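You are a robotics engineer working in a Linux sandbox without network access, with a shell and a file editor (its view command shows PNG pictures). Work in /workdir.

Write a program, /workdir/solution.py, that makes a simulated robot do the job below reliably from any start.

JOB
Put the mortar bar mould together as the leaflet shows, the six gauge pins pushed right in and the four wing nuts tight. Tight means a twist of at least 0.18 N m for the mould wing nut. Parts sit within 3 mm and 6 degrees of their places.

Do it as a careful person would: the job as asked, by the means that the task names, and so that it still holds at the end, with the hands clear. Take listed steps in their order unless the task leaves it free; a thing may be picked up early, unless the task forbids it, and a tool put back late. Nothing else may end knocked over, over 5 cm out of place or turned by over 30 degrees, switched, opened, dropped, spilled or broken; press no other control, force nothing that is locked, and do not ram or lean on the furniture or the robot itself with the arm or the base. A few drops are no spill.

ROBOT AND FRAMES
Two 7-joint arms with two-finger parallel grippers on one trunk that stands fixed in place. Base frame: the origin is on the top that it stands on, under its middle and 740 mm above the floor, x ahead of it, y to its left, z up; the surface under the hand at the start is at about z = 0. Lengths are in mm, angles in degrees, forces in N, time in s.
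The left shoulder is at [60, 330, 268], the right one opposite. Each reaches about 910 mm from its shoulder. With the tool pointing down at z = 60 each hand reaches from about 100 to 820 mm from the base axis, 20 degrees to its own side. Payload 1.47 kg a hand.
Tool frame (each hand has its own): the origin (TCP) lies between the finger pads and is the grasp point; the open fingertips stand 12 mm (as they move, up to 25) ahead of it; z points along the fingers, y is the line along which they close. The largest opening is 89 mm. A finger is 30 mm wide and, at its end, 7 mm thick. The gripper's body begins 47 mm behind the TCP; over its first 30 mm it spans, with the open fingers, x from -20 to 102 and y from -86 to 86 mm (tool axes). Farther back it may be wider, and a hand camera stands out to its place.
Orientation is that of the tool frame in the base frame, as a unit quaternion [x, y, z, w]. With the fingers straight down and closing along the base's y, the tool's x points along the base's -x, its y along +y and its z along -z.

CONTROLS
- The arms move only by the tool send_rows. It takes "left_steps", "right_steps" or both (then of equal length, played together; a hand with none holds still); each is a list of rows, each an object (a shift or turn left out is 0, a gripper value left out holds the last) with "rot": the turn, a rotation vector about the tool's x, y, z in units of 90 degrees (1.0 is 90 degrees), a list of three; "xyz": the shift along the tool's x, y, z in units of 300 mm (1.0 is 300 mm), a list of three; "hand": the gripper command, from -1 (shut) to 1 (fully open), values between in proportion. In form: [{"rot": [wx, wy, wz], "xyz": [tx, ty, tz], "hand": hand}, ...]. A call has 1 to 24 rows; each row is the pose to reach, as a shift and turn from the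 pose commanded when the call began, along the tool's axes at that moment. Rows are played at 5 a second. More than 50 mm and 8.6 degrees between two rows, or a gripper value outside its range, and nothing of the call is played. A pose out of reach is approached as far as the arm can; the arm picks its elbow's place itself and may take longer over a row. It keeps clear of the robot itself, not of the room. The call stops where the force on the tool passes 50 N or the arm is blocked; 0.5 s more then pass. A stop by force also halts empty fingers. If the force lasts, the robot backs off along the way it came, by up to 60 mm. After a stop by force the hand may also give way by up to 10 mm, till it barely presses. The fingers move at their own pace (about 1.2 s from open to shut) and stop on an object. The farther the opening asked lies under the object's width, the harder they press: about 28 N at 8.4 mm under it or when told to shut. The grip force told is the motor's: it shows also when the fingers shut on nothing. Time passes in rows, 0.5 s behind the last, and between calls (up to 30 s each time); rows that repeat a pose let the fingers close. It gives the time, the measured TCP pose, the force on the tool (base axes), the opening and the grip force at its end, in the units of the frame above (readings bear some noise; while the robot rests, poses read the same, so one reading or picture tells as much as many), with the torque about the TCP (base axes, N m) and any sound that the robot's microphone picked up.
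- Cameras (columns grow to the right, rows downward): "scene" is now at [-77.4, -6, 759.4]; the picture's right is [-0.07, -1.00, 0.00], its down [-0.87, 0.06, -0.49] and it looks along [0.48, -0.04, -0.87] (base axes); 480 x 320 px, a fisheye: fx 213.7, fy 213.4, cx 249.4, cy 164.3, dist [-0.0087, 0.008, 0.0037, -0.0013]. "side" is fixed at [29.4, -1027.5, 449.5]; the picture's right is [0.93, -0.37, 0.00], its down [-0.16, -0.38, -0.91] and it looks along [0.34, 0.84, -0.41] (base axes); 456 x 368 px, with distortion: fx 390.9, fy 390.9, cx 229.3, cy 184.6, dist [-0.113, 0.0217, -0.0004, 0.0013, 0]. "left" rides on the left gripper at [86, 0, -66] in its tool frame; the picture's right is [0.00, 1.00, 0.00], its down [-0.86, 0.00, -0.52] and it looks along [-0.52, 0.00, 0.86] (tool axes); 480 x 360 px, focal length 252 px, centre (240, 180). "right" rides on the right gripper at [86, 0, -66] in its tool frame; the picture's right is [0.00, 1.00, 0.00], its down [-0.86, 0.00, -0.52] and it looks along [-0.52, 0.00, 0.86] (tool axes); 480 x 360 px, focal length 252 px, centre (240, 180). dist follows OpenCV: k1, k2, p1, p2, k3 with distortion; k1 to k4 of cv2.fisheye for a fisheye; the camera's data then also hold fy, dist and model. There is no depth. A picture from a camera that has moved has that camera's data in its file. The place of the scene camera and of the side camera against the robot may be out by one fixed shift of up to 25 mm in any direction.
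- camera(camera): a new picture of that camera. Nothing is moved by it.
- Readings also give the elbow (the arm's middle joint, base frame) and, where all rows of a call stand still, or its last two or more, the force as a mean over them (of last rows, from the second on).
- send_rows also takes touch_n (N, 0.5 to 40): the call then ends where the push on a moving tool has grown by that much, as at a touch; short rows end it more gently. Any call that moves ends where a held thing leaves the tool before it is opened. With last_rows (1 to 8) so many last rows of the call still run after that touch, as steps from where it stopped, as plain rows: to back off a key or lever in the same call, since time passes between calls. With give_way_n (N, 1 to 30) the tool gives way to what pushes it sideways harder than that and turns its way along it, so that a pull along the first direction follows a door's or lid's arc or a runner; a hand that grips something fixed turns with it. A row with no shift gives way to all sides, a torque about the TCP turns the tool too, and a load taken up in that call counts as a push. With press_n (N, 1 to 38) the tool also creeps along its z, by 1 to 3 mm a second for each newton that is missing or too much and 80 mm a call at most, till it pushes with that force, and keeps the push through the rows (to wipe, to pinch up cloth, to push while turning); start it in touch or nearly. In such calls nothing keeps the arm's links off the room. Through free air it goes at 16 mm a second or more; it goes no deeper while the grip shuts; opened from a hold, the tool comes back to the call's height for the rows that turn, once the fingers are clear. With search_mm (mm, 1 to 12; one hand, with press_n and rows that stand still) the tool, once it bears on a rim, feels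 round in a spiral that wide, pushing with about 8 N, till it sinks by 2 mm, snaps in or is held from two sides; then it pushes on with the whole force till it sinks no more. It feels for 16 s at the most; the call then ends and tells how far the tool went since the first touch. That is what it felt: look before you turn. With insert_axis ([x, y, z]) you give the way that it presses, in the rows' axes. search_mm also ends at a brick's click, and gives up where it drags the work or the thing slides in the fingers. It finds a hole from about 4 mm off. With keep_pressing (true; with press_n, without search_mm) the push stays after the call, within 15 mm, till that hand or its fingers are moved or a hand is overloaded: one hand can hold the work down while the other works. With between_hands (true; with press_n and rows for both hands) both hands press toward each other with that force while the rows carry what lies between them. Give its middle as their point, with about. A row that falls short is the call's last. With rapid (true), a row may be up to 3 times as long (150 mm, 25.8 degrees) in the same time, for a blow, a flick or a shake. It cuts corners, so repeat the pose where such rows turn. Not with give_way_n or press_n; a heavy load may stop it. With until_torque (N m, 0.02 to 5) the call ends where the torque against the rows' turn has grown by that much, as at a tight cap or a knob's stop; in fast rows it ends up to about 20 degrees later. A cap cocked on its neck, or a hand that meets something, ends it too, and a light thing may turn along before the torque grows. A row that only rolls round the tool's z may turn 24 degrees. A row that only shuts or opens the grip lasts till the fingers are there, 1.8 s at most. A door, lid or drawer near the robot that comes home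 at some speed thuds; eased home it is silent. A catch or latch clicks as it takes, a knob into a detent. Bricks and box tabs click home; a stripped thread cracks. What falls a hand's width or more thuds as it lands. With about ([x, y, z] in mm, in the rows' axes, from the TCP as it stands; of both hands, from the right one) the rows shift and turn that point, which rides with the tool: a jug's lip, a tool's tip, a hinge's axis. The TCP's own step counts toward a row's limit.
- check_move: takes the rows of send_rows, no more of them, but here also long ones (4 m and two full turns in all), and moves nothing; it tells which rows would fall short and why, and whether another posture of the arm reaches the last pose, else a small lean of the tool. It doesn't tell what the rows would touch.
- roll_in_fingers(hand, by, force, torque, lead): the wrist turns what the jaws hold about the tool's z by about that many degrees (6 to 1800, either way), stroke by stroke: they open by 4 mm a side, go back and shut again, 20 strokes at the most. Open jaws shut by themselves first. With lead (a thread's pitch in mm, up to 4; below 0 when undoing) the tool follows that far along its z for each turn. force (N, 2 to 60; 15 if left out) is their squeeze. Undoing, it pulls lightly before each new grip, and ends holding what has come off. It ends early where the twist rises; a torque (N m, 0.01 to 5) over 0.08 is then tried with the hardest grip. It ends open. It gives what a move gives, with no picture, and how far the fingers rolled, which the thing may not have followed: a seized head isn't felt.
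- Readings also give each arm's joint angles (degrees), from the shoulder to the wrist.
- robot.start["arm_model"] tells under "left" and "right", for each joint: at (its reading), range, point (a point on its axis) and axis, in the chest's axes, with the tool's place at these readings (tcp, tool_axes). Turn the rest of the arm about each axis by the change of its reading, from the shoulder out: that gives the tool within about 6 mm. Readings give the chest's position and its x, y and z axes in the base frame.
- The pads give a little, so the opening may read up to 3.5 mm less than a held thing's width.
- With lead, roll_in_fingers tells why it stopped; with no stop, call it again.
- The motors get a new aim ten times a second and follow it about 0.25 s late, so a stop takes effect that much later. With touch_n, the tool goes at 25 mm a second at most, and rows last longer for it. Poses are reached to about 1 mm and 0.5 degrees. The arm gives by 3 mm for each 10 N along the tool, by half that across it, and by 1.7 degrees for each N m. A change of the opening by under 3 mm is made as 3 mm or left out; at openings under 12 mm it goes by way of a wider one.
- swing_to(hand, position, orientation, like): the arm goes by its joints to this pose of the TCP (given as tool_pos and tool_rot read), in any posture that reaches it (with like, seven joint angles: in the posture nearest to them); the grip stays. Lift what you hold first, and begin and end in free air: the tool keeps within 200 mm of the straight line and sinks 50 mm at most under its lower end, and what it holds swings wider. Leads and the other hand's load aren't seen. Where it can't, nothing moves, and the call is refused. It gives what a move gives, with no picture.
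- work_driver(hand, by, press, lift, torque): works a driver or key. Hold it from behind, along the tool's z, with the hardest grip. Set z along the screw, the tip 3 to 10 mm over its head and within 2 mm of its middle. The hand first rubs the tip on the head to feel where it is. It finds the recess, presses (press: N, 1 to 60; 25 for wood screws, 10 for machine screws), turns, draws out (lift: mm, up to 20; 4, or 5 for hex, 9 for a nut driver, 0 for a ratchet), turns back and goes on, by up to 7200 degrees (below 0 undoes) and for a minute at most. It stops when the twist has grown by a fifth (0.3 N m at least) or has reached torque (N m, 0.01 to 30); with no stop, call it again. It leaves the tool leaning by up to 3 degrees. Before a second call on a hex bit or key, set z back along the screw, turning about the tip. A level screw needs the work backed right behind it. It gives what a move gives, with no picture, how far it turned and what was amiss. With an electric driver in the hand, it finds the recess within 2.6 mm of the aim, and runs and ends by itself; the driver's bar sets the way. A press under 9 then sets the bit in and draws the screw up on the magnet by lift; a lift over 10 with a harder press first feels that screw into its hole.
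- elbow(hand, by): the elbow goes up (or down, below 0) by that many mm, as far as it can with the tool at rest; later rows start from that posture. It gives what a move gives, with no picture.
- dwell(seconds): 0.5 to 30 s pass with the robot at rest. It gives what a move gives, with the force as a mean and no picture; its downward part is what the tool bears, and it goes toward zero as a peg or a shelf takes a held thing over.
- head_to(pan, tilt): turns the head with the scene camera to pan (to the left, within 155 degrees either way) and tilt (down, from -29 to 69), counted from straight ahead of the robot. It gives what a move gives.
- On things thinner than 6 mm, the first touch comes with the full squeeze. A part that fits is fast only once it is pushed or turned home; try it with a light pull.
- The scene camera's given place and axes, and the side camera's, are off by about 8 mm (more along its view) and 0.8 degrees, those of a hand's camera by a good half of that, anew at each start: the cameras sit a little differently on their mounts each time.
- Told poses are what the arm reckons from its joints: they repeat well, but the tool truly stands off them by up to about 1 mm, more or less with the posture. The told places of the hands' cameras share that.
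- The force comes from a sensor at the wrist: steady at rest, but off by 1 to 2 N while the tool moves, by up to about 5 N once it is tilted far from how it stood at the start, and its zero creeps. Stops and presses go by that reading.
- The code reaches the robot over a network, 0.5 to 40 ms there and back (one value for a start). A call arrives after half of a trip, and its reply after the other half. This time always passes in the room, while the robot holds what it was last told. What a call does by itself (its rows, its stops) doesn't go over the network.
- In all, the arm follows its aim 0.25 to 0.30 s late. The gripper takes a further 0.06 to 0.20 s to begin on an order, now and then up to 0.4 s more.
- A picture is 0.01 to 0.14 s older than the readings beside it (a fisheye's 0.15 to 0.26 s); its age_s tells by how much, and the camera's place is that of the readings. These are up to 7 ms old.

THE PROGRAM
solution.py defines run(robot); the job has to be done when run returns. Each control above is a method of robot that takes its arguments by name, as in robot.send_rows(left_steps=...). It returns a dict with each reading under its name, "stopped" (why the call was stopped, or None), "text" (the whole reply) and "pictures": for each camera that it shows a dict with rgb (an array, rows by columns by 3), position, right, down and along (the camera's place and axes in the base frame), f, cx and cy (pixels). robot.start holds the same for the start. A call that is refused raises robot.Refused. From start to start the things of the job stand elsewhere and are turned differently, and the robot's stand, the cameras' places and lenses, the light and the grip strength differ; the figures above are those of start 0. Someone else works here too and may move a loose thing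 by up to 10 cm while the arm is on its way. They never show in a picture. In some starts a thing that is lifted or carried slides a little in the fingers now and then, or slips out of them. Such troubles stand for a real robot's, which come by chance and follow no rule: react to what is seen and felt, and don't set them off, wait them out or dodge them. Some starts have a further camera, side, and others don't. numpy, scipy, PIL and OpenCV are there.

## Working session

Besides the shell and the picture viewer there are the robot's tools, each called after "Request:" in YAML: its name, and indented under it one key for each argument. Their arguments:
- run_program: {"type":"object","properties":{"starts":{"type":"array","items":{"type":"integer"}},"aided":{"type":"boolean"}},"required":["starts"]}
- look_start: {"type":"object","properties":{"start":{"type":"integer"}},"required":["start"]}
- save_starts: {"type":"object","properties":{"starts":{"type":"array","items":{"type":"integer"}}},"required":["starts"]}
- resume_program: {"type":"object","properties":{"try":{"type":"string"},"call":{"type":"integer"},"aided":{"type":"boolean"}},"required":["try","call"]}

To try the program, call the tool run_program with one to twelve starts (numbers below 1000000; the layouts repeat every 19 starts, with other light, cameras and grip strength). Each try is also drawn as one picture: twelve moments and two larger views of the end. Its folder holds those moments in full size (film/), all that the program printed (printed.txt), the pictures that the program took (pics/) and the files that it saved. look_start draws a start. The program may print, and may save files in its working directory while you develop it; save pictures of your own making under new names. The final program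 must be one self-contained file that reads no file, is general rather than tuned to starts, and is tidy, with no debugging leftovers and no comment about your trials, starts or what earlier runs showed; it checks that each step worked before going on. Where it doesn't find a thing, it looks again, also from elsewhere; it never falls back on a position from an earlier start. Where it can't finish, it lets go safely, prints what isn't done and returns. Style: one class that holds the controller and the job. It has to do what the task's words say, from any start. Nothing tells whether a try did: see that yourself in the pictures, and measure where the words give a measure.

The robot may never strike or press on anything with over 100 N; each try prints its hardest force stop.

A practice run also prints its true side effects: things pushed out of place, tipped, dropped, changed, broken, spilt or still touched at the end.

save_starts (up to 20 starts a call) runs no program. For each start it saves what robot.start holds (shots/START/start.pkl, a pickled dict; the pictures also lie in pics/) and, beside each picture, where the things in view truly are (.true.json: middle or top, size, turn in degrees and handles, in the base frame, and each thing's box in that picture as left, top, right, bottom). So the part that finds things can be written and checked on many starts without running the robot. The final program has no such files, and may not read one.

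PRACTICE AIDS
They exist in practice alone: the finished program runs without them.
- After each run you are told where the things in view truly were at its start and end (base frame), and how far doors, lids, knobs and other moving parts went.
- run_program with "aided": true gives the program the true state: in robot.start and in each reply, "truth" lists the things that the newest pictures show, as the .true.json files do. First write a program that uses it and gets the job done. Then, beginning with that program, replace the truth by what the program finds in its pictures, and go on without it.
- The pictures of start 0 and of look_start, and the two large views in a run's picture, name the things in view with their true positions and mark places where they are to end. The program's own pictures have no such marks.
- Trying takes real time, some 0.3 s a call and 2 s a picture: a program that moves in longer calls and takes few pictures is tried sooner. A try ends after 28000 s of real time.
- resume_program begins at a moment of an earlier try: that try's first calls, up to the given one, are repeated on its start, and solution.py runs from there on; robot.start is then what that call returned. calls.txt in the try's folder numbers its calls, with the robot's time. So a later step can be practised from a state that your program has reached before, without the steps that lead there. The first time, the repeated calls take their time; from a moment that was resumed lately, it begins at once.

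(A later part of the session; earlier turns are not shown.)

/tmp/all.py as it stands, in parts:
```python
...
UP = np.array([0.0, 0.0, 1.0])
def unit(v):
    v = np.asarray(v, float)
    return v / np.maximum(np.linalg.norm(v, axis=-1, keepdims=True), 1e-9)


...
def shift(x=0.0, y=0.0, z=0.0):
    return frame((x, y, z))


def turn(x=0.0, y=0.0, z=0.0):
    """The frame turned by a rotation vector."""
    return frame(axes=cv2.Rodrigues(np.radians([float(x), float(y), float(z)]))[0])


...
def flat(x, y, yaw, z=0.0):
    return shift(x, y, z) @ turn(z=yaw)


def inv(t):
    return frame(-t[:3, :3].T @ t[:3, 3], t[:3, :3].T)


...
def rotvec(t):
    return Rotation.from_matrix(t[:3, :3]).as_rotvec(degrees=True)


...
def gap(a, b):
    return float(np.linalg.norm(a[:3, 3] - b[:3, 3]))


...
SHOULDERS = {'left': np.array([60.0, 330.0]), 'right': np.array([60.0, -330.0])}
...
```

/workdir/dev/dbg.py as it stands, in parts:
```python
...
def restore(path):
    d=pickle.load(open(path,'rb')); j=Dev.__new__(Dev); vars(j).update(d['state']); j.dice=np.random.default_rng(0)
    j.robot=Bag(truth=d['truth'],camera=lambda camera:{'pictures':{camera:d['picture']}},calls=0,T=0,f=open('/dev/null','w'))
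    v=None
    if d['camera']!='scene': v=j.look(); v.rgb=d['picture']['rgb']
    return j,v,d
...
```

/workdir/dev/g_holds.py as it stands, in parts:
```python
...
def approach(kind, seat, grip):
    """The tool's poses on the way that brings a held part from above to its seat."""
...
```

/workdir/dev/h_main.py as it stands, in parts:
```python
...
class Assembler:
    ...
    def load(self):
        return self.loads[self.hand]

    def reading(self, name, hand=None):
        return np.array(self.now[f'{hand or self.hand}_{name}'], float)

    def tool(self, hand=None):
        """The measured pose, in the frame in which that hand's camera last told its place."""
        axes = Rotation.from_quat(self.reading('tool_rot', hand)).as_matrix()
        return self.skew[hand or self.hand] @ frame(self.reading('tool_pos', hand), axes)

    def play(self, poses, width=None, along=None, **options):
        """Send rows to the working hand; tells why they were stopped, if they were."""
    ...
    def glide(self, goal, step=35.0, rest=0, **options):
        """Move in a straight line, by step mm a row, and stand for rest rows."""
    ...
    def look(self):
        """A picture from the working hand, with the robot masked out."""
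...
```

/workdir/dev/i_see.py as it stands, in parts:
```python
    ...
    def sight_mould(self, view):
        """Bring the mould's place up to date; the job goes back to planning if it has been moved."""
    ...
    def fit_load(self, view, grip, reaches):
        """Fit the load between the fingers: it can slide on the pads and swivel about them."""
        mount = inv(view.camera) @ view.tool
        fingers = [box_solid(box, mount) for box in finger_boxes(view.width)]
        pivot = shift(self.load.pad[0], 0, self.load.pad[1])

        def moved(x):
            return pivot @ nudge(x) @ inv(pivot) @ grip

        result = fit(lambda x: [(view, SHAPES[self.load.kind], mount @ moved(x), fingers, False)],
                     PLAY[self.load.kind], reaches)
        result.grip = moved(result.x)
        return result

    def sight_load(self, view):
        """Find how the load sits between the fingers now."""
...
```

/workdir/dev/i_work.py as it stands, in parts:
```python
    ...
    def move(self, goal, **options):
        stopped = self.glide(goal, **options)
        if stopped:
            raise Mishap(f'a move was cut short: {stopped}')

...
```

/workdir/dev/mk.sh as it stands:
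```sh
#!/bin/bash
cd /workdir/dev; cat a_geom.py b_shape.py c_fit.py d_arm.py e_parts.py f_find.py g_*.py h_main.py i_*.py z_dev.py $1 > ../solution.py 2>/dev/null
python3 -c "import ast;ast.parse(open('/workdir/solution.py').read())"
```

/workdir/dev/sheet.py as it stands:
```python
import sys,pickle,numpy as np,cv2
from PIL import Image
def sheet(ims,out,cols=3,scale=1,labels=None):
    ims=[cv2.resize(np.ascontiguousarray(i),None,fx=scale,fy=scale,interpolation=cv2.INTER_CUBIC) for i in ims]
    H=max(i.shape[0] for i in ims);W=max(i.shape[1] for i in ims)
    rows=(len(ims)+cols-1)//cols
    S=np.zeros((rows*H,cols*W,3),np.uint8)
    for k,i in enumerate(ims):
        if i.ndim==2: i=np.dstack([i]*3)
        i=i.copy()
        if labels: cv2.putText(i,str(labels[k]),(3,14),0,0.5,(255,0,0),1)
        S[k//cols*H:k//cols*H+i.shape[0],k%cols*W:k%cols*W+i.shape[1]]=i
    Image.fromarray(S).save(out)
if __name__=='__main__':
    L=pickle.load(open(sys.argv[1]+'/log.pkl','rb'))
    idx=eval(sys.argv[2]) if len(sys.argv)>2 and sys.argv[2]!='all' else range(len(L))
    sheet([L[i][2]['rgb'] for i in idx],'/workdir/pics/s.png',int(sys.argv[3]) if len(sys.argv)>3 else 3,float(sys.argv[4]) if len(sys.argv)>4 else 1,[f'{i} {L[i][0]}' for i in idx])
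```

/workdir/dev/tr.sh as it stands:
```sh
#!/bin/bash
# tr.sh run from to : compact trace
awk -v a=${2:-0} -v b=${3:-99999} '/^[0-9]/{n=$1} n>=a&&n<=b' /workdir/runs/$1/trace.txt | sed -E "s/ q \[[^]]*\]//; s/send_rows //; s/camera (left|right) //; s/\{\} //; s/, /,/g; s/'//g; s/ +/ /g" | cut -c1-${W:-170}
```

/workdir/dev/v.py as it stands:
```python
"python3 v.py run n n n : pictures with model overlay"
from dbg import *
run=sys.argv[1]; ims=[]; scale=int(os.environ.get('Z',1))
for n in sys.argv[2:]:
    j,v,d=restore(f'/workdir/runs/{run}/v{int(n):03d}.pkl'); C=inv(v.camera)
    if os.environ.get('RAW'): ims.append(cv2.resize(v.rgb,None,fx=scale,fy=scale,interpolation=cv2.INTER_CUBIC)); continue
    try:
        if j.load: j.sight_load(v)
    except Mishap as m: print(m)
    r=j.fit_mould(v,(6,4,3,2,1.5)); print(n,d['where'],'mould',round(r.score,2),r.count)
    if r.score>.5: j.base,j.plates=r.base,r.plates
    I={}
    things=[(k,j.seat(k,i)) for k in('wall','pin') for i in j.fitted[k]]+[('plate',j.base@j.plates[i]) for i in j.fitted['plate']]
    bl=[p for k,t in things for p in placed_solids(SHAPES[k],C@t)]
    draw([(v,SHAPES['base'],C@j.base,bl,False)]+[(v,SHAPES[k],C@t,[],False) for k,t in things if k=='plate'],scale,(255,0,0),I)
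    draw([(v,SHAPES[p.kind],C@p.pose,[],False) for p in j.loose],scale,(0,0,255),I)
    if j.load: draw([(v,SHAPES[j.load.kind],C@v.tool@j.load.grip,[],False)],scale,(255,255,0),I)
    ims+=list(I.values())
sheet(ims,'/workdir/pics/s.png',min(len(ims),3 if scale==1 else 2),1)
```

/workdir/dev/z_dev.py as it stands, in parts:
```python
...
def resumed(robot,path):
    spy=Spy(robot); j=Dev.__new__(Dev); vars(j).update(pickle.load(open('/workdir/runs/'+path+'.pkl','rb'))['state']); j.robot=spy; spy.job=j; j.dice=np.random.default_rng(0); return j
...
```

```bash
cd /workdir/dev; ./tr.sh 015_start0 50; python3 v.py 015_start0 18 19 20 22 23 24
```

```text
50 swing_to left 0 t 75.3 [529.0,-62.1,532.5] F [0.3,-0.7,-0.2] T [0.04,0.03,-0.02] w 87.6 0.1 
51 swing_to left 0 t 76.8 [411.9,330.7,736.3] F [-0.5,0.1,0.3] T [0.05,0.02,-0.04] w 87.6 0.1 
52 right 1 t 79.2 [412.7,-330.4,734.1] F [-0.1,-0.5,0.0] T [0.06,-0.01,0.05] w 56.0 0.1 
53 swing_to right 0 t 81.0 [519.6,-6.2,472.1] F [-0.4,-0.2,0.0] T [0.03,-0.05,0.0] w 56.0 0.0 
54 swing_to right 0 t 82.7 [259.0,230.0,136.5] F [-0.2,-0.1,-0.1] T [0.01,-0.03,0.0] w 56.0 0.1 
55 v016 [pick_up,grasp,locate]
56 right 1 t 84.0 [258.7,230.2,136.9] F [-0.3,-0.2,0.0] T [0.05,-0.04,0.0] w 36.0 0.0 
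57 right 4 t 85.3 [259.6,227.4,76.6] F [-0.4,-0.2,0.0] T [0.04,-0.05,0.0] w 36.0 0.0 
58 v017 [install,pick_up,grasp]
59 right 1 t 86.1 [259.7,228.0,69.4] F [-0.5,-0.1,0.2] T [0.03,-0.08,0.01] w 36.0 0.1 
60 right 7 {touch_n: 6} t 88.1 [259.6,227.4,36.7] F [0.0,-0.3,0.1] T [0.05,0.0,-0.01] w 36.0 0.1 
61 right 1 t 89.4 [259.6,227.4,36.7] F [-0.1,-0.5,0.6] T [-0.03,0.04,0.01] w 12.0 28.1 
62 right 7 t 91.4 [259.0,226.8,137.1] F [-0.1,-0.2,-7.0] T [0.03,-0.01,0.0] w 12.0 27.6 
63 v018 [run,install,pick_up]
 # load plate 0.76 125 [-0.18 -0.14 0.59 0.01 -0.08 0.08] err[ 0.3 -1.5 -0.6] yaw-0.3 tilt0
64 swing_to right 0 t 93.2 [353.8,-24.4,125.3] F [-0.3,-0.4,-6.8] T [0.05,-0.05,-0.02] w 12.0 27.9 
65 v019 [run,install,deliver]
 # load plate 0.81 68 [-0.1 -0.02 0.2 0.01 -0.11 0.04] err[-1.5 -0.7 -0.4] yaw-0.2 tilt0
 # mould 0.81 239 [-1.9 0.65 -0.04 -0.05 0. 0. 0. 0. 0. 0. ] err[ -1.3 -1.3 -33. ] yaw0.0 tilt0
66 right 3 t 94.6 [326.0,3.0,113.3] F [-0.7,-0.5,-6.6] T [0.06,-0.12,-0.02] w 12.0 27.9 
67 right 4 t 95.9 [325.8,3.2,105.7] F [-0.4,-0.2,-6.6] T [0.03,-0.07,-0.01] w 12.0 27.2 
68 v020 [deliver,lower_bar,line_up]
 # load plate 0.85 89 [ 0.03 -0.09 -0.21 0. -0.09 0.06] err[-1.2 -0.1 -0.5] yaw0.2 tilt1
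 # miss [ 0. -1.14 0.54] [-0.36 -0.14 0.14]
69 right 1 t 96.8 [326.2,1.7,113.3] F [-0.4,-0.1,-6.5] T [0.02,-0.08,-0.02] w 12.0 28.1 
70 right 4 t 98.1 [325.4,1.7,105.4] F [-0.3,-0.2,-6.7] T [0.03,-0.06,-0.01] w 12.0 27.7 
71 v021 [deliver,lower_bar,line_up]
 # load plate 0.70 82 [ 1.12 -0.28 -1.25 -0.02 1.25 -0.11] err[ 0.4 -0.6 1.2] yaw0.3 tilt0
 # miss [-1.21 0.44 1.21] [0.16 1.07 0.24]
72 right 1 t 98.9 [325.0,2.2,112.2] F [-0.5,-0.2,-6.7] T [0.03,-0.08,-0.01] w 12.0 27.1 
73 right 4 t 100.2 [325.5,2.0,103.8] F [-0.3,0.0,-6.4] T [0.0,-0.06,-0.01] w 12.0 28.2 
74 v022 [deliver,lower_bar,line_up]
 # load plate 0.79 81 [ 0.44 -0.03 -0.14 -0. 0.19 0.02] err[ 1.1 -0.6 0.5] yaw0.3 tilt1
 # miss [-1.68 0.36 -0.45] [0.16 0.33 0.24]
75 right 1 t 101.1 [324.1,2.9,112.3] F [-0.5,-0.1,-6.6] T [0.02,-0.09,-0.01] w 12.0 27.9 
76 right 4 t 102.4 [323.6,2.9,104.2] F [-0.4,0.0,-6.6] T [0.0,-0.07,-0.01] w 12.0 28.0 
77 v023 [deliver,lower_bar,line_up]
 # load plate 0.80 84 [-0.36 0.05 0.3 -0.01 -0.14 -0. ] err[ 0.5 -0.6 0.5] yaw-0.2 tilt1
 # miss [ 1.12 -0.27 -0.44] [ 0.21 0.18 -0.25]
78 right 10 t 105.0 [324.6,3.3,102.1] F [-3.4,-3.3,6.7] T [-0.09,-0.08,-0.05] w 12.0 27.7 
79 right 21 {give_way_n: 1,touch_n: 12} t 106.3 [324.8,3.4,101.9] F [-0.5,-0.5,-4.9] T [0.02,-0.07,-0.01] w 12.0 27.7 stopped in row 4 (right hand): the force on the tool
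80 v024 [install,deliver,lower_bar]
 # load plate 0.89 87 [-1.19 -0.04 0.67 -0. -0.12 0. ] err[-0.7 -0.7 0.1] yaw-0.3 tilt1
81 right 1 t 107.7 [325.0,4.0,102.0] F [-0.6,0.0,0.2] T [0.0,-0.09,0.0] w 36.0 0.2 
82 right 6 t 109.4 [324.6,3.6,201.8] F [-0.3,0.2,0.1] T [-0.03,-0.04,-0.01] w 36.0 0.0 
83 right 1 t 110.8 [324.7,3.8,201.7] F [0.0,0.1,0.1] T [-0.01,0.0,-0.01] w 56.0 0.1 
84 swing_to right 0 t 113.1 [365.1,-357.2,195.7] F [-0.1,-0.3,0.3] T [0.02,-0.03,-0.01] w 56.0 0.1 
85 swing_to right 0 t 115.2 [133.4,-509.5,136.4] F [-0.3,-0.4,0.2] T [0.06,-0.05,-0.01] w 56.0 0.0 
86 v025 [pick_up,grasp,locate]
87 right 1 t 116.4 [133.5,-509.6,136.4] F [-0.2,-0.6,-0.1] T [0.09,-0.04,-0.01] w 36.0 0.0 
88 right 4 t 117.8 [134.4,-506.6,76.9] F [-0.6,-0.2,0.1] T [0.02,-0.09,-0.03] w 36.0 0.1 
89 v026 [install,pick_up,grasp]
90 right 1 t 118.6 [135.0,-508.5,68.8] F [-0.2,-0.1,-0.2] T [0.01,-0.03,-0.01] w 36.0 0.0 
91 right 7 {touch_n: 6} t 120.6 [134.6,-508.4,37.0] F [-0.4,-0.2,0.2] T [0.02,-0.07,-0.02] w 36.0 0.1 
92 right 1 t 121.9 [134.4,-508.2,36.8] F [-1.5,0.1,0.2] T [0.07,-0.05,0.03] w 12.0 28.3 
93 right 7 t 123.9 [134.3,-508.1,136.6] F [-0.4,-0.5,-6.9] T [0.06,-0.06,-0.03] w 12.0 28.0 
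94 v027 [run,install,pick_up]
 # load plate 0.83 143 [ 0.45 -0.19 -0.65 0.01 -0.23 0.19] err[0.2 1.1 0.6] yaw0.0 tilt0
95 swing_to right 0 t 125.0 [160.4,-561.8,187.4] F [-0.3,-0.2,-7.0] T [0.04,-0.03,0.0] w 12.0 28.0 
96 swing_to right 0 t 129.2 [271.0,-139.1,123.9] F [-0.2,-0.2,-6.5] T [0.03,-0.02,0.0] w 12.0 27.6 
97 v028 [run,install,deliver]
 # load plate 0.82 144 [-0.42 -0.12 0.34 0.01 -0.04 0.16] err[ 0.9 -0.1 0.5] yaw-0.2 tilt0
 # mould 0.29 586 [ 0.63 -0.3 0.03 0.99 0. 0. 0. 0.03 -0.25 0.05] err[ -0.9 -0.7 -32. ] yaw0.1 tilt0
18 ['run', 'install', 'pick_up'] mould 0.72 178
19 ['run', 'install', 'deliver'] mould 0.81 239
20 ['deliver', 'lower_bar', 'line_up'] mould 0.99 78
22 ['deliver', 'lower_bar', 'line_up'] mould 1.0 78
23 ['deliver', 'lower_bar', 'line_up'] mould 0.99 77
24 ['install', 'deliver', 'lower_bar'] mould 1.0 75
```

View /workdir/pics/s.png

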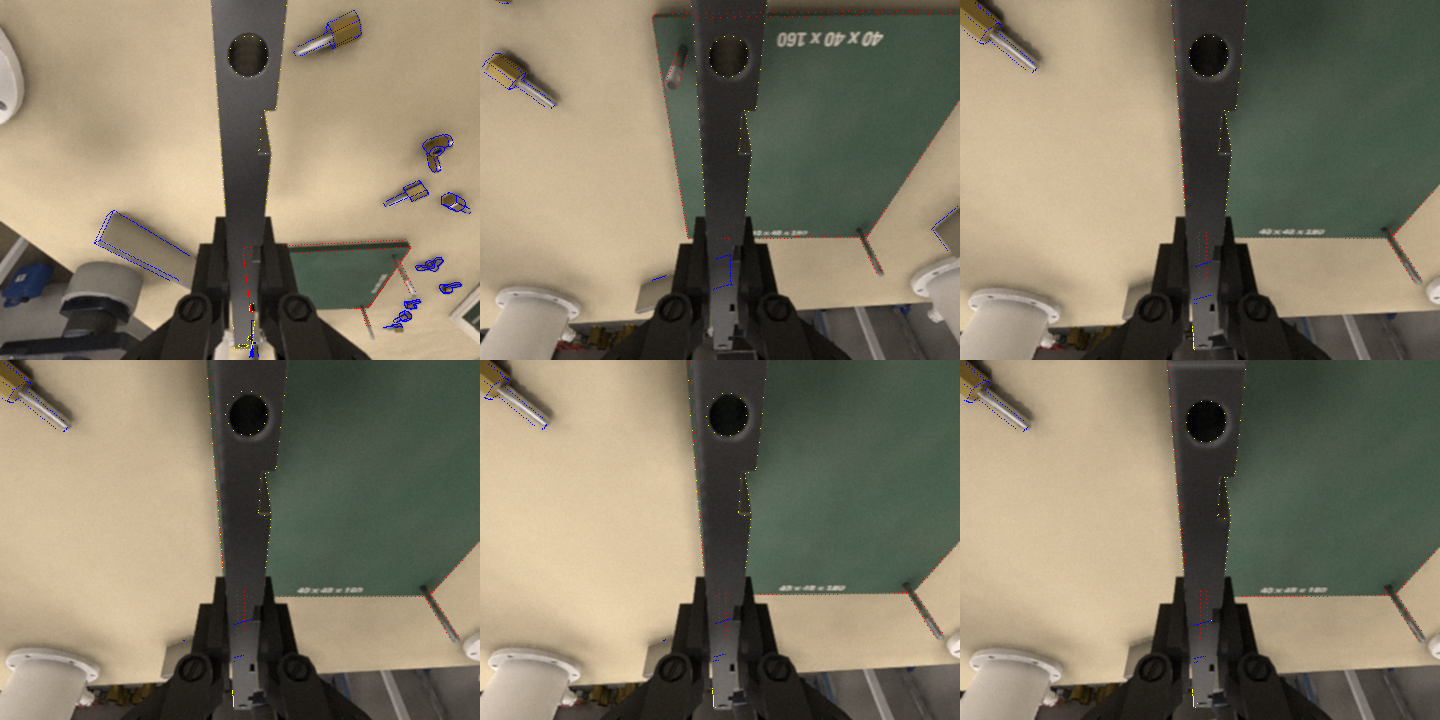

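```bash
cd /workdir/dev; sed -i 's/mount @ moved(x), fingers, False)\]/mount @ moved(x), fingers, True)]/' i_see.py
cat > t7.py <<'E'
from dbg import *
g=None
for n in (18,19,20,21,22,23,24):
    j,v,d=restore(f'/workdir/runs/015_start0/v{n:03d}.pkl'); g=j.load.grip if g is None else g
    r=j.fit_load(v,g,(9,6,4,3,2,1.5)); print(n,round(r.score,2),r.count,r.x,r.doubt)
E
python3 t7.py
cat > r3.py <<'E'
def run(robot):
    j=resumed(robot,'015_start0/v019'); v=j.look(); j.sight_load(v); j.sight_mould(v)
    seat=j.seat('plate',1) if gap(j.seat('plate',1),j.aim)<gap(j.seat('plate',0),j.aim) else j.seat('plate',0)
    goal=shift(z=66)@seat@inv(j.load.grip)
    j.move(goal,step=10)
    rad=unit(np.append(goal[:2,3]-SHOULDERS[j.hand],0)); tan=np.cross(UP,rad)
    def show(w): 
        m=j.tool(); print(w,'miss rad/tan/z',(np.array([rad,tan,UP])@(m[:3,3]-goal[:3,3])).round(2),(m[:3,:3]@rotvec(inv(goal)@m)).round(2),j.now['t'])
    rng=np.random.default_rng(1)
    def about(p,d,r): return shift(*(p[:3,3]+d))@turn(*r)@shift(*-p[:3,3])@p
    for mode in ('plain','back','dither1','dither2','spiral'):
        for k in range(4):
            j.play([about(goal,rng.normal(size=3)*(6,6,2),rng.normal(size=3)*1)])
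            if mode=='plain': j.play([goal])
            if mode=='back': j.play([about(goal,4*tan+6*UP+3*rad,rad*1+UP*1)]*2+[about(goal,2*tan+3*UP+1.5*rad,rad*.5+UP*.5),goal])
            if mode=='dither1': j.play([about(goal,(tan+.7*UP+rad)*a*(-1)**i,(rad+UP+tan)*.3*a*(-1)**i) for i,a in enumerate(np.linspace(3,0,10))])
            if mode=='dither2': j.play([about(goal,(tan+.7*UP+rad)*a*(-1)**i,(rad+UP+tan)*.3*a*(-1)**i) for i,a in enumerate(np.linspace(2,0,7)) for _ in (0,1)])
            if mode=='spiral': j.play([about(goal,(tan*np.cos(i*1.57)+rad*np.sin(i*1.57))*a,(0,0,.3*a*np.cos(i*1.57))) for i,a in enumerate(np.linspace(2.5,0,14))])
            show(mode)
E
./mk.sh r3.py
```

```text
18 0.81 191 [-0.18 -0.15  0.57  0.01 -0.08  0.09] [0.15 0.06 0.22 0.1  0.12 0.05]
19 0.75 192 [-0.22 -0.1   0.6   0.01 -0.13  0.06] [0.14 0.06 0.23 0.1  0.12 0.05]
20 0.84 191 [-0.15 -0.15  0.57  0.01 -0.13  0.11] [0.14 0.06 0.22 0.1  0.12 0.05]
21 0.68 187 [ 0.88 -0.37 -1.06 -0.01  0.58 -0.03] [0.24 0.07 0.26 0.1  0.12 0.05]
22 0.73 187 [ 0.99 -0.39 -1.14 -0.02  0.62 -0.01] [0.22 0.06 0.24 0.1  0.12 0.05]
23 0.74 187 [ 0.38 -0.28 -0.35 -0.01  0.3   0.04] [0.16 0.06 0.27 0.1  0.15 0.06]
24 0.79 188 [-0.55 -0.46 -0.27 -0.01  0.42  0.03] [0.13 0.06 0.23 0.1  0.13 0.05]
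```

Request:
resume_program:
  try: "015_start0"
  call: 65
  aided: true

```text
start 0: the program ran to its end; ended at 155 s after 42 calls; force stops 0; side effects: bar end0 is still touched; picture: runs/016_start0/film.png
truly, at the start (base frame, mm): mould base middle [313.0, -81.0, 33.0], turned 82.0 degrees; end plate middle [260.0, 227.0, 20.0], turned -12.0 degrees; gauge pin middle [326.0, 273.0, 7.0], turned -171.0 degrees; gauge pin middle [471.0, 72.0, 7.0], turned -44.0 degrees; gauge pin middle [408.0, 101.0, 7.0], turned -147.0 degrees; mould wall middle [123.0, 64.0, 20.0], turned 114.0 degrees; mould wall middle [579.0, 220.0, 20.0], turned 80.0 degrees; end plate middle [135.0, -508.0, 20.0], turned 166.0 degrees; gauge pin middle [295.0, -392.0, 7.0], turned 110.0 degrees; gauge pin middle [484.0, -285.0, 7.0], turned -114.0 degrees; gauge pin middle [476.0, -349.0, 7.0], turned 177.0 degrees; mould wall middle [325.0, -512.0, 20.0], turned 71.0 degrees; mould wall middle [258.0, -277.0, 20.0], turned -16.0 degrees; mould wing nut middle [478.0, -64.0, 6.0], turned -139.0 degrees; mould wing nut middle [421.0, 162.0, 11.0], turned -93.0 degrees; mould wing nut middle [489.0, -218.0, 6.0], turned 91.0 degrees
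truly, at the end (base frame, mm): mould base middle [313.0, -81.0, 33.0], turned 82.0 degrees; end plate middle [325.0, 4.0, 98.0], turned -98.0 degrees; gauge pin middle [326.0, 273.0, 7.0], turned -171.0 degrees; gauge pin middle [471.0, 72.0, 7.0], turned -44.0 degrees; gauge pin middle [408.0, 101.0, 7.0], turned -147.0 degrees; mould wall middle [123.0, 64.0, 20.0], turned 114.0 degrees; mould wall middle [579.0, 220.0, 20.0], turned 80.0 degrees; end plate middle [135.0, -508.0, 20.0], turned 166.0 degrees; gauge pin middle [295.0, -392.0, 7.0], turned 110.0 degrees; gauge pin middle [484.0, -285.0, 7.0], turned -114.0 degrees; gauge pin middle [476.0, -349.0, 7.0], turned 177.0 degrees; mould wall middle [325.0, -512.0, 20.0], turned 71.0 degrees; mould wall middle [258.0, -277.0, 20.0], turned -16.0 degrees; mould wing nut middle [478.0, -64.0, 6.0], turned -139.0 degrees; mould wing nut middle [421.0, 162.0, 11.0], turned -93.0 degrees; mould wing nut middle [489.0, -218.0, 6.0], turned 91.0 degrees
plain miss rad/tan/z [ 0.68  0.34 -0.56] [-0.04 -0.18  0.26] 96.3
plain miss rad/tan/z [ 0.05 -0.31 -0.36] [-0.15 -0.17  0.27] 97.8
plain miss rad/tan/z [ 0.17  0.82 -0.66] [-0.03 -0.18  0.37] 99.3
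plain miss rad/tan/z [ 0.67  0.19 -0.46] [-0.    0.05  0.49] 100.8
back miss rad/tan/z [-0.08  0.49 -0.16] [ 0.31 -0.09  0.23] 102.9
back miss rad/tan/z [0.51 0.71 0.04] [ 0.19 -0.2   0.24] 105.0
back miss rad/tan/z [ 0.59  0.13 -0.06] [ 0.31 -0.2   0.34] 107.1
back miss rad/tan/z [ 0.73  0.76 -0.06] [0.11 0.28 0.24] 109.2
dither1 miss rad/tan/z [ 0.61  0.27 -0.46] [-0.02  0.05  0.26] 112.5
dither1 miss rad/tan/z [0.92 1.16 0.14] [0.22 0.03 0.35] 115.8
dither1 miss rad/tan/z [ 0.95  0.8  -0.16] [0.11 0.15 0.36] 119.2
dither1 miss rad/tan/z [0.48 0.43 0.44] [0.2  0.03 0.24] 122.5
dither2 miss rad/tan/z [ 0.51  0.71 -0.76] [ 0.07 -0.3   0.25] 126.6
dither2 miss rad/tan/z [ 0.28 -0.12 -0.36] [0.19 0.03 0.12] 130.7
dither2 miss rad/tan/z [ 0.64  0.55 -0.06] [ 0.06 -0.3   0.13] 134.8
dither2 miss rad/tan/z [0.31 0.8  0.14] [ 0.4  -0.32  0.1 ] 138.9
spiral miss rad/tan/z [ 0.67  0.19 -0.36] [-0.04 -0.07  0.15] 143.1
spiral miss rad/tan/z [0.79 0.68 0.44] [ 0.09 -0.19  0.36] 147.2
spiral miss rad/tan/z [ 0.98  0.45 -0.36] [ 0.06 -0.19  0.13] 151.4
spiral miss rad/tan/z [ 0.62  0.41 -0.06] [-0.01  0.17  0.25] 155.5
```

```bash
cd /workdir/dev; cat > r3.py <<'E'
def run(robot):
    j=resumed(robot,'015_start0/v019'); v=j.look(); j.sight_load(v); j.sight_mould(v)
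    seat=j.seat('plate',1) if gap(j.seat('plate',1),j.aim)<gap(j.seat('plate',0),j.aim) else j.seat('plate',0)
    top=shift(z=56)@seat@inv(j.load.grip)
    j.move(top,step=10); j.look(); j.move(top,rest=1)
    def where(w):
        m=inv(seat)@j.tool()@j.load.grip; print('  ',w,m[:3,3].round(1),rotvec(m).round(1),'F',j.reading('ft_force'),'T',j.reading('wrist_torque'),j.now['t'],(j.now['stopped'] or '')[:250])
    for dx,dy in ((0,0),(1.5,0),(0,1.5),(-2,-1.5),(2.5,1.5)):
        print(dx,dy)
        j.move(shift(z=55)@seat@shift(dx,dy)@inv(j.load.grip),rest=1); where('above')
        j.play([j.aim]*8,along=-UP,press_n=8,search_mm=3); where('search')
        if j.now['stopped'] is None: print(j.now['text'][:400])
        z=(inv(seat)@j.tool()@j.load.grip)[2,3]
        if z<47:
            j.glide(shift(z=-z-1)@j.aim,step=2.5,give_way_n=1,touch_n=12); where('down')
        z=(inv(seat)@j.tool()@j.load.grip)[2,3]
        j.glide(shift(z=60-z)@j.aim,step=4,give_way_n=1); where('up')
        j.move(shift(30,24,76)@np.eye(4)@seat@inv(j.load.grip) if 0 else approach('plate',seat,j.load.grip)[0]); v=j.look(); r=j.sight_load(v); m=j.sight_mould(v); print('   refit',r.x.round(1),m.x[:4].round(1))
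        seat=min((j.seat('plate',i) for i in (0,1)),key=lambda s:gap(s,seat)); j.move(shift(z=60)@seat@inv(j.load.grip))
E
./mk.sh r3.py
```

```text
(no output)
```

Request:
resume_program:
  try: "015_start0"
  call: 65

```text
start 0: the program crashed; ended at 136 s after 23 calls; force stops 0; side effects: none; picture: runs/017_start0/film.png
truly, at the start (base frame, mm): mould base middle [313.0, -81.0, 33.0], turned 82.0 degrees; end plate middle [260.0, 227.0, 20.0], turned -12.0 degrees; gauge pin middle [326.0, 273.0, 7.0], turned -171.0 degrees; gauge pin middle [471.0, 72.0, 7.0], turned -44.0 degrees; gauge pin middle [408.0, 101.0, 7.0], turned -147.0 degrees; mould wall middle [123.0, 64.0, 20.0], turned 114.0 degrees; mould wall middle [579.0, 220.0, 20.0], turned 80.0 degrees; end plate middle [135.0, -508.0, 20.0], turned 166.0 degrees; gauge pin middle [295.0, -392.0, 7.0], turned 110.0 degrees; gauge pin middle [484.0, -285.0, 7.0], turned -114.0 degrees; gauge pin middle [476.0, -349.0, 7.0], turned 177.0 degrees; mould wall middle [325.0, -512.0, 20.0], turned 71.0 degrees; mould wall middle [258.0, -277.0, 20.0], turned -16.0 degrees; mould wing nut middle [478.0, -64.0, 6.0], turned -139.0 degrees; mould wing nut middle [421.0, 162.0, 11.0], turned -93.0 degrees; mould wing nut middle [489.0, -218.0, 6.0], turned 91.0 degrees
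truly, at the end (base frame, mm): mould base middle [323.0, -84.0, 33.0], turned 79.0 degrees; end plate middle [338.0, -21.0, 32.0], turned -88.0 degrees; gauge pin middle [326.0, 273.0, 7.0], turned -171.0 degrees; gauge pin middle [471.0, 72.0, 7.0], turned -44.0 degrees; gauge pin middle [408.0, 101.0, 7.0], turned -147.0 degrees; mould wall middle [123.0, 64.0, 20.0], turned 114.0 degrees; mould wall middle [579.0, 220.0, 20.0], turned 80.0 degrees; end plate middle [135.0, -508.0, 20.0], turned 166.0 degrees; gauge pin middle [295.0, -392.0, 7.0], turned 110.0 degrees; gauge pin middle [484.0, -285.0, 7.0], turned -114.0 degrees; gauge pin middle [476.0, -349.0, 7.0], turned 177.0 degrees; mould wall middle [325.0, -512.0, 20.0], turned 71.0 degrees; mould wall middle [258.0, -277.0, 20.0], turned -16.0 degrees; mould wing nut middle [478.0, -64.0, 6.0], turned -139.0 degrees; mould wing nut middle [421.0, 162.0, 11.0], turned -93.0 degrees; mould wing nut middle [489.0, -218.0, 6.0], turned 91.0 degrees
9 
   search [-0.3 -2.7 -0.9] [0.5 1.5 1.7] F [-0.1  0.5 -4.9] T [ 0.06 -0.08 -0.13] 106.9 stopped in row 8 (right hand): it sank and bears again, or is held from two sides; the commanded pose is now the measured one
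   down [-0.4 -2.8 -0.9] [0.5 1.5 1.8] F [-0.5  0.1 -5.8] T [ 0.04 -0.14 -0.04] 107.6 
   up [-1.4 -3.2 60.2] [1.1 2.7 1.6] F [-0.5 -0.1 -6.6] T [ 0.01 -0.09 -0.01] 111.4 
   refit [-1.6  0.1 -0.5  0.  -1.1  0.1] [ 3.5 -0.3  1.4 -0.1]
1.5 0
   above [ 1.2  0.3 54.9] [-0.   0.3  0.1] F [-0.2 -0.2 -6.5] T [ 0.03 -0.06 -0.01] 114.3 
   search [-0.1  0.1  0.1] [-0.1  0.2 -0.3] F [-0.1 -1.  -4.7] T [0.06 0.02 0.  ] 122.0 stopped in row 8 (right hand): it sank and bears again, or is held from two sides; the commanded pose is now the measured one
   down [-0.3 -0.5 -0.1] [-0.   0.2 -0.1] F [-0.7 -1.3 -3.8] T [ 0.02 -0.04  0.01] 122.7 
   up [-0.8 -1.4 59.3] [-0.1  0.3 -0.3] F [ 0.1  0.  -6.5] T [ 0.02 -0.02 -0.01] 126.5 
   refit [ 0.1 -0.4  0.  -0.  -0.1 -0.2] [0.  0.5 0.  0.2]
0 1.5
   above [ 0.2  2.4 54.3] [0.2 0.  0.2] F [-0.2 -0.1 -6.3] T [ 0.02 -0.06 -0.02] 129.4 
   search [-1.2  1.2 45.4] [-0.4 -1.5  1. ] F [ 1.7  0.  -5. ] T [ 0.05 -0.06  0.  ] 132.1 stopped in row 8 (right hand): it sank and bears again, or is held from two sides; the commanded pose is now the measured one
   down [-1.3  1.1 45.2] [-0.4 -1.5  1. ] F [ 1.4  0.4 -5.5] T [ 0.06 -0.09 -0.02] 133.2 stopped in row 4 (right hand): the force on the tool changed by as much as was asked; the commanded pose now lies on the row's line, as far along as the tool got
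   up [-0.3  1.5 51.3] [-0.1 -1.7  1.1] F [  0.9   1.  -23.4] T [ 0.04 -0.11  0.01] 134.6 
Traceback (most recent call last):
  File "solution.py", line 1791, in run
    j.move(shift(30,24,76)@np.eye(4)@seat@inv(j.load.grip) if 0 else approach('plate',seat,j.load.grip)[0]); v=j.look(); r=j.sight_load(v); m=j.sight_mould(v); print('   refit',r.x.round(1),m.x[:4].round(1))
    ~~~~~~^^^^^^^^^^^^^^^^^^^^^^^^^^^^^^^^^^^^^^^^^^^^^^^^^^^^^^^^^^^^^^^^^^^^^^^^^^^^^^^^^^^^^^^^^^^^^^^^^
  File "solution.py", line 1569, in move
    raise Mishap(f'a move was cut short: {stopped}')
<run_path>.Mishap: a move was cut short: stopped in row 2 (right hand): the held thing left the tool; the commanded pose is now the measured one
```

```bash
cd /workdir/dev; head -5 ../runs/017_start0/printed.txt; W=260 ./tr.sh 017_start0; ls ../runs/017_start0 ../runs/017_start0/film; sed -n 66,75p ../runs/017_start0/calls.txt | cut -c1-400
```

```text
0 0
   above [ 0.   0.3 55.4] [ 0.3 -0.1  0.3] F [-0.3  0.  -6.4] T [ 0.   -0.06  0.  ] 96.9 
   search [-0.3 -2.7 -0.9] [0.5 1.5 1.7] F [-0.1  0.5 -4.9] T [ 0.06 -0.08 -0.13] 106.9 stopped in row 8 (right hand): it sank and bears again, or is held from two sides; the commanded pose is now the measured one
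   down [-0.4 -2.8 -0.9] [0.5 1.5 1.8] F [-0.5  0.1 -5.8] T [ 0.04 -0.14 -0.04] 107.6 
   up [-1.4 -3.2 60.2] [1.1 2.7 1.6] F [-0.5 -0.1 -6.6] T [ 0.01 -0.09 -0.01] 111.4 
1 v001 [_run_module_as_main,_run_code,run]
 # load plate 0.79 192 [-0.08 0.02 0.15 0.01 -0.1 0. ] unseen
 # mould 0.83 240 [-2.11 0.59 -0.02 0.18 0. 0. 0. 0. 0. 0. ] unseen
2 right 5 t 95.0 [325.8,3.2,105.3] F [-0.3,-0.1,-6.9] T [0.03,-0.05,-0.01] w 12.0 27.9 
3 v002 [_run_module_as_main,_run_code,run]
4 right 2 t 96.0 [326.2,1.9,106.2] F [-0.2,-0.2,-6.5] T [0.03,-0.04,-0.01] w 12.0 27.9 
5 right 2 t 96.9 [326.0,2.0,105.0] F [-0.3,0.0,-6.4] T [0.0,-0.06,0.0] w 12.0 27.9 
6 right 8 {press_n: 8,search_mm: 3} t 106.9 [325.7,5.4,48.7] F [-0.1,0.5,-4.9] T [0.06,-0.08,-0.13] w 12.0 28.0 stopped in row 8 (right hand): it sank and bears again,or is held from two sides; the com [the right tool went since the first touch: [-0.8,3.3,-32.
7 right 1 {give_way_n: 1,touch_n: 12} t 107.6 [325.8,5.5,48.7] F [-0.5,0.1,-5.8] T [0.04,-0.14,-0.04] w 12.0 28.6 
8 right 16 {give_way_n: 1} t 111.4 [326.1,6.2,109.9] F [-0.5,-0.1,-6.6] T [0.01,-0.09,-0.01] w 12.0 27.8 
9 right 2 t 112.3 [352.2,-26.1,125.0] F [-0.3,0.1,-6.3] T [-0.02,-0.1,-0.01] w 12.0 27.7 
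10 v003 [_run_module_as_main,_run_code,run]
 # load plate 0.80 196 [-1.55 0.08 -0.53 0.01 -1.14 0.13] unseen
 # mould 0.88 242 [ 3.46 -0.27 1.42 -0.11 0. 0. 0. 0. 0. 0. ] unseen
11 right 2 t 113.4 [326.1,5.7,108.8] F [-0.3,-0.2,-6.4] T [0.02,-0.06,-0.01] w 12.0 27.9 
12 right 2 t 114.3 [324.2,5.4,103.8] F [-0.2,-0.2,-6.5] T [0.03,-0.06,-0.01] w 12.0 27.7 
13 right 8 {press_n: 8,search_mm: 3} t 122.0 [325.5,5.4,49.0] F [-0.1,-1.0,-4.7] T [0.06,0.02,0.0] w 12.0 27.9 stopped in row 8 (right hand): it sank and bears again,or is held from two sides; the com [the right tool went since the first touch: [0.4,-0.2,-36.8
14 right 1 {give_way_n: 1,touch_n: 12} t 122.7 [325.8,6.0,48.8] F [-0.7,-1.3,-3.8] T [0.02,-0.04,0.01] w 12.0 27.9 
15 right 16 {give_way_n: 1} t 126.5 [326.4,6.8,108.2] F [0.1,0.0,-6.5] T [0.02,-0.02,-0.01] w 12.0 27.5 
16 right 2 t 127.4 [352.9,-21.4,124.9] F [-0.3,-0.2,-6.4] T [0.03,-0.07,-0.01] w 12.0 27.8 
17 v004 [_run_module_as_main,_run_code,run]
 # load plate 0.81 194 [ 0.13 -0.38 0.05 -0.02 -0.06 -0.24] unseen
 # mould 0.82 240 [0.02 0.48 0.02 0.16 0. 0. 0. 0. 0. 0. ] unseen
18 right 2 t 128.4 [324.9,5.7,108.9] F [-0.1,-0.2,-6.5] T [0.04,-0.05,-0.02] w 12.0 27.4 
19 right 2 t 129.4 [324.7,3.3,103.3] F [-0.2,-0.1,-6.3] T [0.02,-0.06,-0.02] w 12.0 27.5 
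20 right 8 {press_n: 8,search_mm: 3} t 132.1 [327.2,3.9,94.2] F [1.7,0.0,-5.0] T [0.05,-0.06,0.0] w 12.0 28.1 stopped in row 8 (right hand): it sank and bears again,or is held from two sides; the com [the right tool went since the first touch: [2.0,-0.1,-7.9]]
21 right 19 {give_way_n: 1,touch_n: 12} t 133.2 [327.3,4.0,94.0] F [1.4,0.4,-5.5] T [0.06,-0.09,-0.02] w 12.0 27.4 stopped in row 4 (right hand): the force on the tool changed by as much as was asked; the 
22 right 4 {give_way_n: 1} t 134.6 [326.4,3.9,100.1] F [0.9,1.0,-23.4] T [0.04,-0.11,0.01] w 12.0 27.8 
23 right 2 t 135.7 [355.2,-19.7,135.1] F [-0.3,-0.3,-0.1] T [0.05,-0.05,-0.02] w 0.0 22.5 stopped in row 2 (right hand): the held thing left the tool; the commanded pose is now the 
../runs/017_start0:
calls.txt
film
film.png
pics
printed.txt
solution.py
trace.txt
v001.pkl
v002.pkl
v003.pkl
v004.pkl

../runs/017_start0/film:
00_93s.png
01_107s.png
02_107s.png
03_113s.png
04_113s.png
05_122s.png
06_122s.png
07_128s.png
08_128s.png
09_136s.png
10_136s.png
11_136s.png
66 93.2 s camera
67 95.0 s send_rows
68 95.0 s camera
69 96.0 s send_rows
70 96.9 s send_rows
71 106.9 s send_rows
72 107.6 s send_rows
73 111.4 s send_rows
74 112.3 s send_rows
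75 112.3 s camera
```

View /workdir/runs/017_start0/film.png

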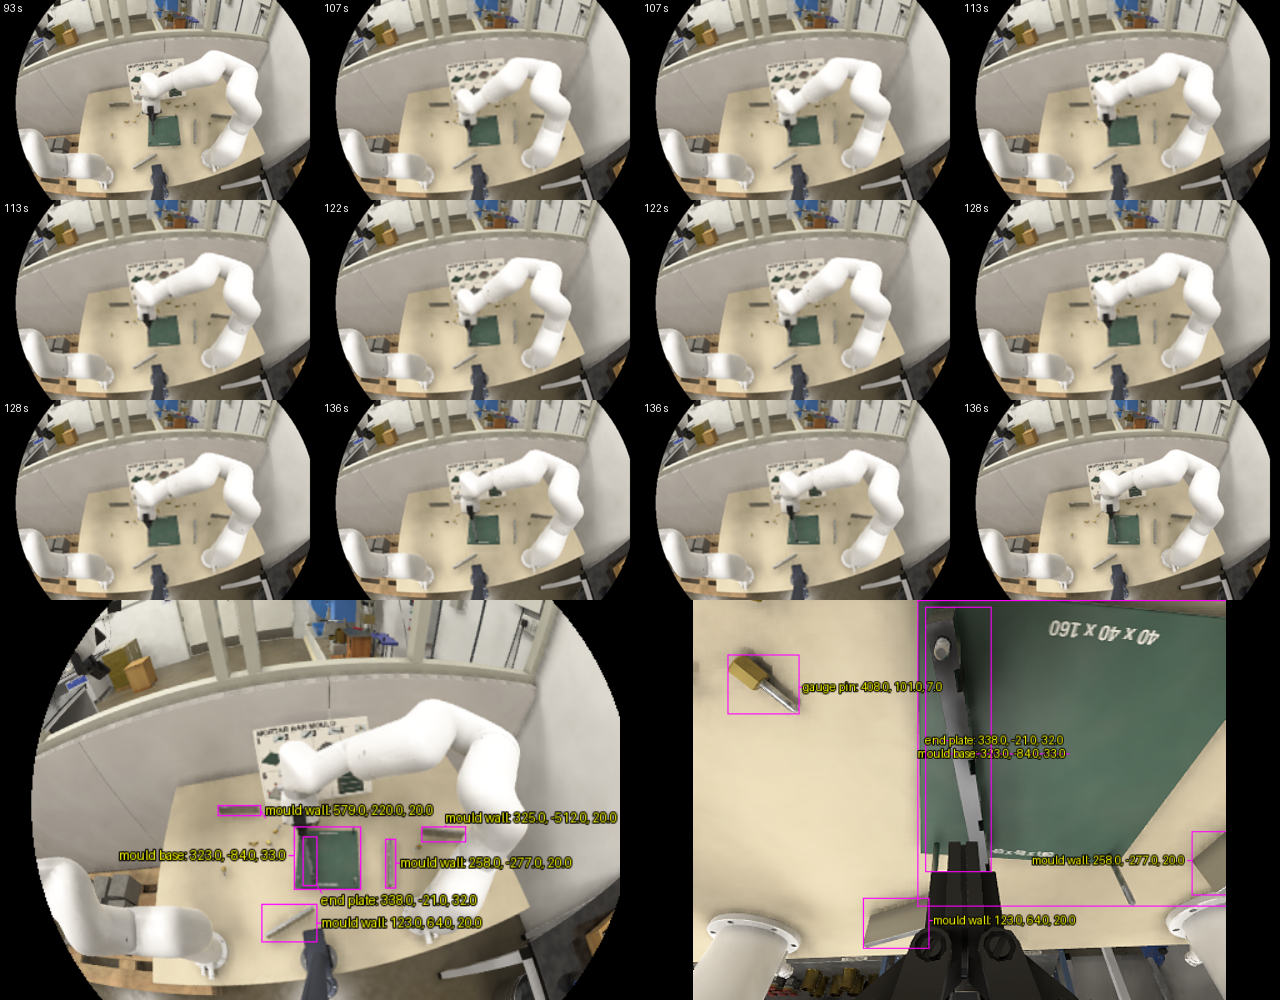

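```bash
cd /workdir/dev; cat > r3.py <<'E'
def run(robot):
    j=resumed(robot,'015_start0/v019'); v=j.look(); j.sight_load(v); j.sight_mould(v)
    seat=j.seat('plate',1) if gap(j.seat('plate',1),j.aim)<gap(j.seat('plate',0),j.aim) else j.seat('plate',0)
    def where(w):
        m=inv(seat)@j.tool()@j.load.grip; print('  ',w,m[:3,3].round(1),rotvec(m).round(1),'F',seat[:3,:3].T@j.reading('ft_force'),'T',seat[:3,:3].T@j.reading('wrist_torque'),(j.now['stopped'] or '')[:50])
    for dx,dy,yaw in ((0,0,0),(1.2,0,0),(0,1.2,0),(-1.2,-1.2,0),(2,0,0),(0,-2,0),(0,0,.8),(0,1.5,-.8)):
        print(dx,dy,yaw)
        s=seat@flat(dx,dy,yaw); g=inv(j.load.grip)
        j.move(shift(z=58)@s@g,step=10); j.look(); j.move(shift(z=55)@s@g,rest=2); where('above')
        r=1.5
        P=[s@shift(r*np.cos(i*np.pi/3),r*np.sin(i*np.pi/3),53.5-3*min(1,i/12))@g for i in range(20)]+[s@shift(z=50.5)@g]*3
        j.play(P); where('wiggled')
        j.glide(s@shift(z=48)@g,step=1,rest=2); where('deeper')
        q=j.fit_load(j.look(),j.load.grip,(9,6,4,3,2,1.5)); print('   fit',round(q.score,2),q.x.round(1))
        j.move(shift(z=10)@j.aim,step=3)
        j.move(approach('plate',seat,j.load.grip)[0]); v=j.look(); r=j.sight_load(v); m=j.sight_mould(v); print('   refit',r.x.round(1),m.x[:4].round(1))
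        seat=min((j.seat('plate',i) for i in (0,1)),key=lambda s:gap(s,seat))
E
./mk.sh r3.py
```

```text
(no output)
```

Request:
resume_program:
  try: "015_start0"
  call: 65

```text
start 0: the program ran to its end; ended at 189 s after 73 calls; force stops 0; side effects: bar end0 is still touched; picture: runs/018_start0/film.png
truly, at the start (base frame, mm): mould base middle [313.0, -81.0, 33.0], turned 82.0 degrees; end plate middle [260.0, 227.0, 20.0], turned -12.0 degrees; gauge pin middle [326.0, 273.0, 7.0], turned -171.0 degrees; gauge pin middle [471.0, 72.0, 7.0], turned -44.0 degrees; gauge pin middle [408.0, 101.0, 7.0], turned -147.0 degrees; mould wall middle [123.0, 64.0, 20.0], turned 114.0 degrees; mould wall middle [579.0, 220.0, 20.0], turned 80.0 degrees; end plate middle [135.0, -508.0, 20.0], turned 166.0 degrees; gauge pin middle [295.0, -392.0, 7.0], turned 110.0 degrees; gauge pin middle [484.0, -285.0, 7.0], turned -114.0 degrees; gauge pin middle [476.0, -349.0, 7.0], turned 177.0 degrees; mould wall middle [325.0, -512.0, 20.0], turned 71.0 degrees; mould wall middle [258.0, -277.0, 20.0], turned -16.0 degrees; mould wing nut middle [478.0, -64.0, 6.0], turned -139.0 degrees; mould wing nut middle [421.0, 162.0, 11.0], turned -93.0 degrees; mould wing nut middle [489.0, -218.0, 6.0], turned 91.0 degrees
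truly, at the end (base frame, mm): mould base middle [313.0, -81.0, 33.0], turned 82.0 degrees; end plate middle [351.0, -25.0, 107.0], turned -98.0 degrees; gauge pin middle [326.0, 273.0, 7.0], turned -171.0 degrees; gauge pin middle [471.0, 72.0, 7.0], turned -44.0 degrees; gauge pin middle [408.0, 101.0, 7.0], turned -147.0 degrees; mould wall middle [123.0, 64.0, 20.0], turned 114.0 degrees; mould wall middle [579.0, 220.0, 20.0], turned 80.0 degrees; end plate middle [135.0, -508.0, 20.0], turned 166.0 degrees; gauge pin middle [295.0, -392.0, 7.0], turned 110.0 degrees; gauge pin middle [484.0, -285.0, 7.0], turned -114.0 degrees; gauge pin middle [476.0, -349.0, 7.0], turned 177.0 degrees; mould wall middle [325.0, -512.0, 20.0], turned 71.0 degrees; mould wall middle [258.0, -277.0, 20.0], turned -16.0 degrees; mould wing nut middle [478.0, -64.0, 6.0], turned -139.0 degrees; mould wing nut middle [421.0, 162.0, 11.0], turned -93.0 degrees; mould wing nut middle [489.0, -218.0, 6.0], turned 91.0 degrees
-0.29 -6.3 ] T [-0.02  0.08 -0.04] 
   deeper [ 0.5  0.1 49.3] [-0.2 -0.1 -0.4] F [-0.98 -0.24 -5.9 ] T [-0.02  0.11 -0.03] 
   fit 0.75 [ 0.6 -0.3 -1.  -0.   0.8 -0.2]
   refit [-0.4 -0.3 -0.5 -0.  -0.1 -0. ] [ 0.3  0.4 -0.   0.2]
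0 1.2 0
   above [-0.3  1.2 55.6] [ 0.1 -0.1 -0.1] F [ 0.17  0.23 -6.4 ] T [-0.04  0.05 -0.01] 
   wiggled [-0.2  0.6 51.4] [-0.  -0.1  0.1] F [ 0.63 -0.92 -6.6 ] T [-0.07  0.05  0.07] 
   deeper [-0.1  0.6 48.1] [-0.  -0.2  0. ] F [ 0.11 -0.79 -6.5 ] T [-0.04  0.08  0.05] 
   fit 0.83 [0.4 0.2 0.6 0.  0.1 0. ]
   refit [ 0.1  0.2  0.   0.  -0.4  0. ] [-0.1 -0.1  0.   0.1]
-1.2 -1.2 0
   above [-1.8 -0.3 55.2] [0.1 0.4 0.3] F [ 0.24  0.44 -6.3 ] T [-0.06  0.04 -0.01] 
   wiggled [-0.7 -0.4 50.1] [0.3 0.2 0.3] F [ 2.67  2.59 -5.9 ] T [-0.    0.01 -0.11] 
   deeper [-0.7 -0.4 48.3] [0.1 0.2 0.2] F [ 2.8  0.9 -5.4] T [ 0.   -0.08 -0.14] 
   fit 0.71 [ 1.3 -0.3 -0.9 -0.   0.6 -0.2]
   refit [ 0.4 -0.1  0.5 -0.  -0.  -0.1] [-0.1 -0.1 -0.   0.4]
2 0 0
   above [ 1.6 -0.7 55.5] [-0.3 -0.1 -0. ] F [ 0.35  0.35 -6.3 ] T [-0.05  0.07 -0.02] 
   wiggled [ 0.1 -0.8 51.4] [-0.3  0.2 -0.1] F [-2.5   0.56 -6.  ] T [-0.09  0.15 -0.02] 
   deeper [ 0.2 -1.1 48.8] [-0.3  0.1 -0. ] F [-2.57  0.35 -5.5 ] T [-0.03  0.09 -0.01] 
   fit 0.82 [ 0.4 -0.2 -0.6 -0.   0.2 -0.1]
   refit [-0.1 -0.   0.2 -0.   0.3 -0.1] [0.1 0.1 0.  0.1]
0 -2 0
   above [-0.3 -2.2 54.7] [-0.  -0.1 -0.1] F [ 0.18  0.13 -6.5 ] T [-0.02  0.05 -0.01] 
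   wiggled [-0.5 -1.1 50.3] [ 0.4  0.2 -0.2] F [ 0.81  2.84 -6.  ] T [ 0.04  0.03 -0.04] 
   deeper [-0.9 -0.8 48.7] [ 0.4  0.2 -0.2] F [ 0.57  3.11 -5.5 ] T [ 0.09  0.08 -0.03] 
   fit 0.85 [ 0.3 -0.2 -0.4 -0.   0.1 -0.1]
   refit [ 0.1 -0.2 -0.2 -0.  -0.  -0.1] [ 0.2 -0.1 -0.   0.2]
0 0 0.8
   above [-0.   0.2 54.8] [-0.1  0.2  0.9] F [ 0.37  0.25 -6.6 ] T [-0.03  0.07 -0.02] 
   wiggled [-0.1  0.  50.4] [0.2 0.5 0.6] F [ 0.3   0.04 -6.6 ] T [-0.08  0.02 -0.06] 
   deeper [-0.1  0.2 48.3] [0.2 0.5 0.6] F [ 0.47 -0.44 -6.5 ] T [-0.04  0.06 -0.07] 
   fit 0.58 [ 1.1  0.2 -1.6  0.   0.8  0.1]
   refit [-0.1  0.5  0.4  0.  -0.1  0.3] [-0.1 -0.2 -0.  -0.1]
0 1.5 -0.8
   above [ 0.1  2.  55.3] [ 0.   0.2 -0.7] F [ 0.24  0.44 -6.6 ] T [-0.07  0.04 -0.02] 
   wiggled [ 0.4  2.1 51. ] [ 0.1  0.2 -0.9] F [ 0.27  0.24 -6.5 ] T [-0.03  0.05 -0.03] 
   deeper [ 0.2  1.9 48.9] [-0.   0.4 -0.7] F [ 0.3   0.04 -4.7 ] T [-0.04  0.19  0.  ] 
   fit 0.71 [-0.5 -0.1 -0.3  0.   1.5  0.1]
   refit [-0.4 -0.1 -0.5  0.   1.7  0.1] [-0.1  0.2  0.   0.1]
```

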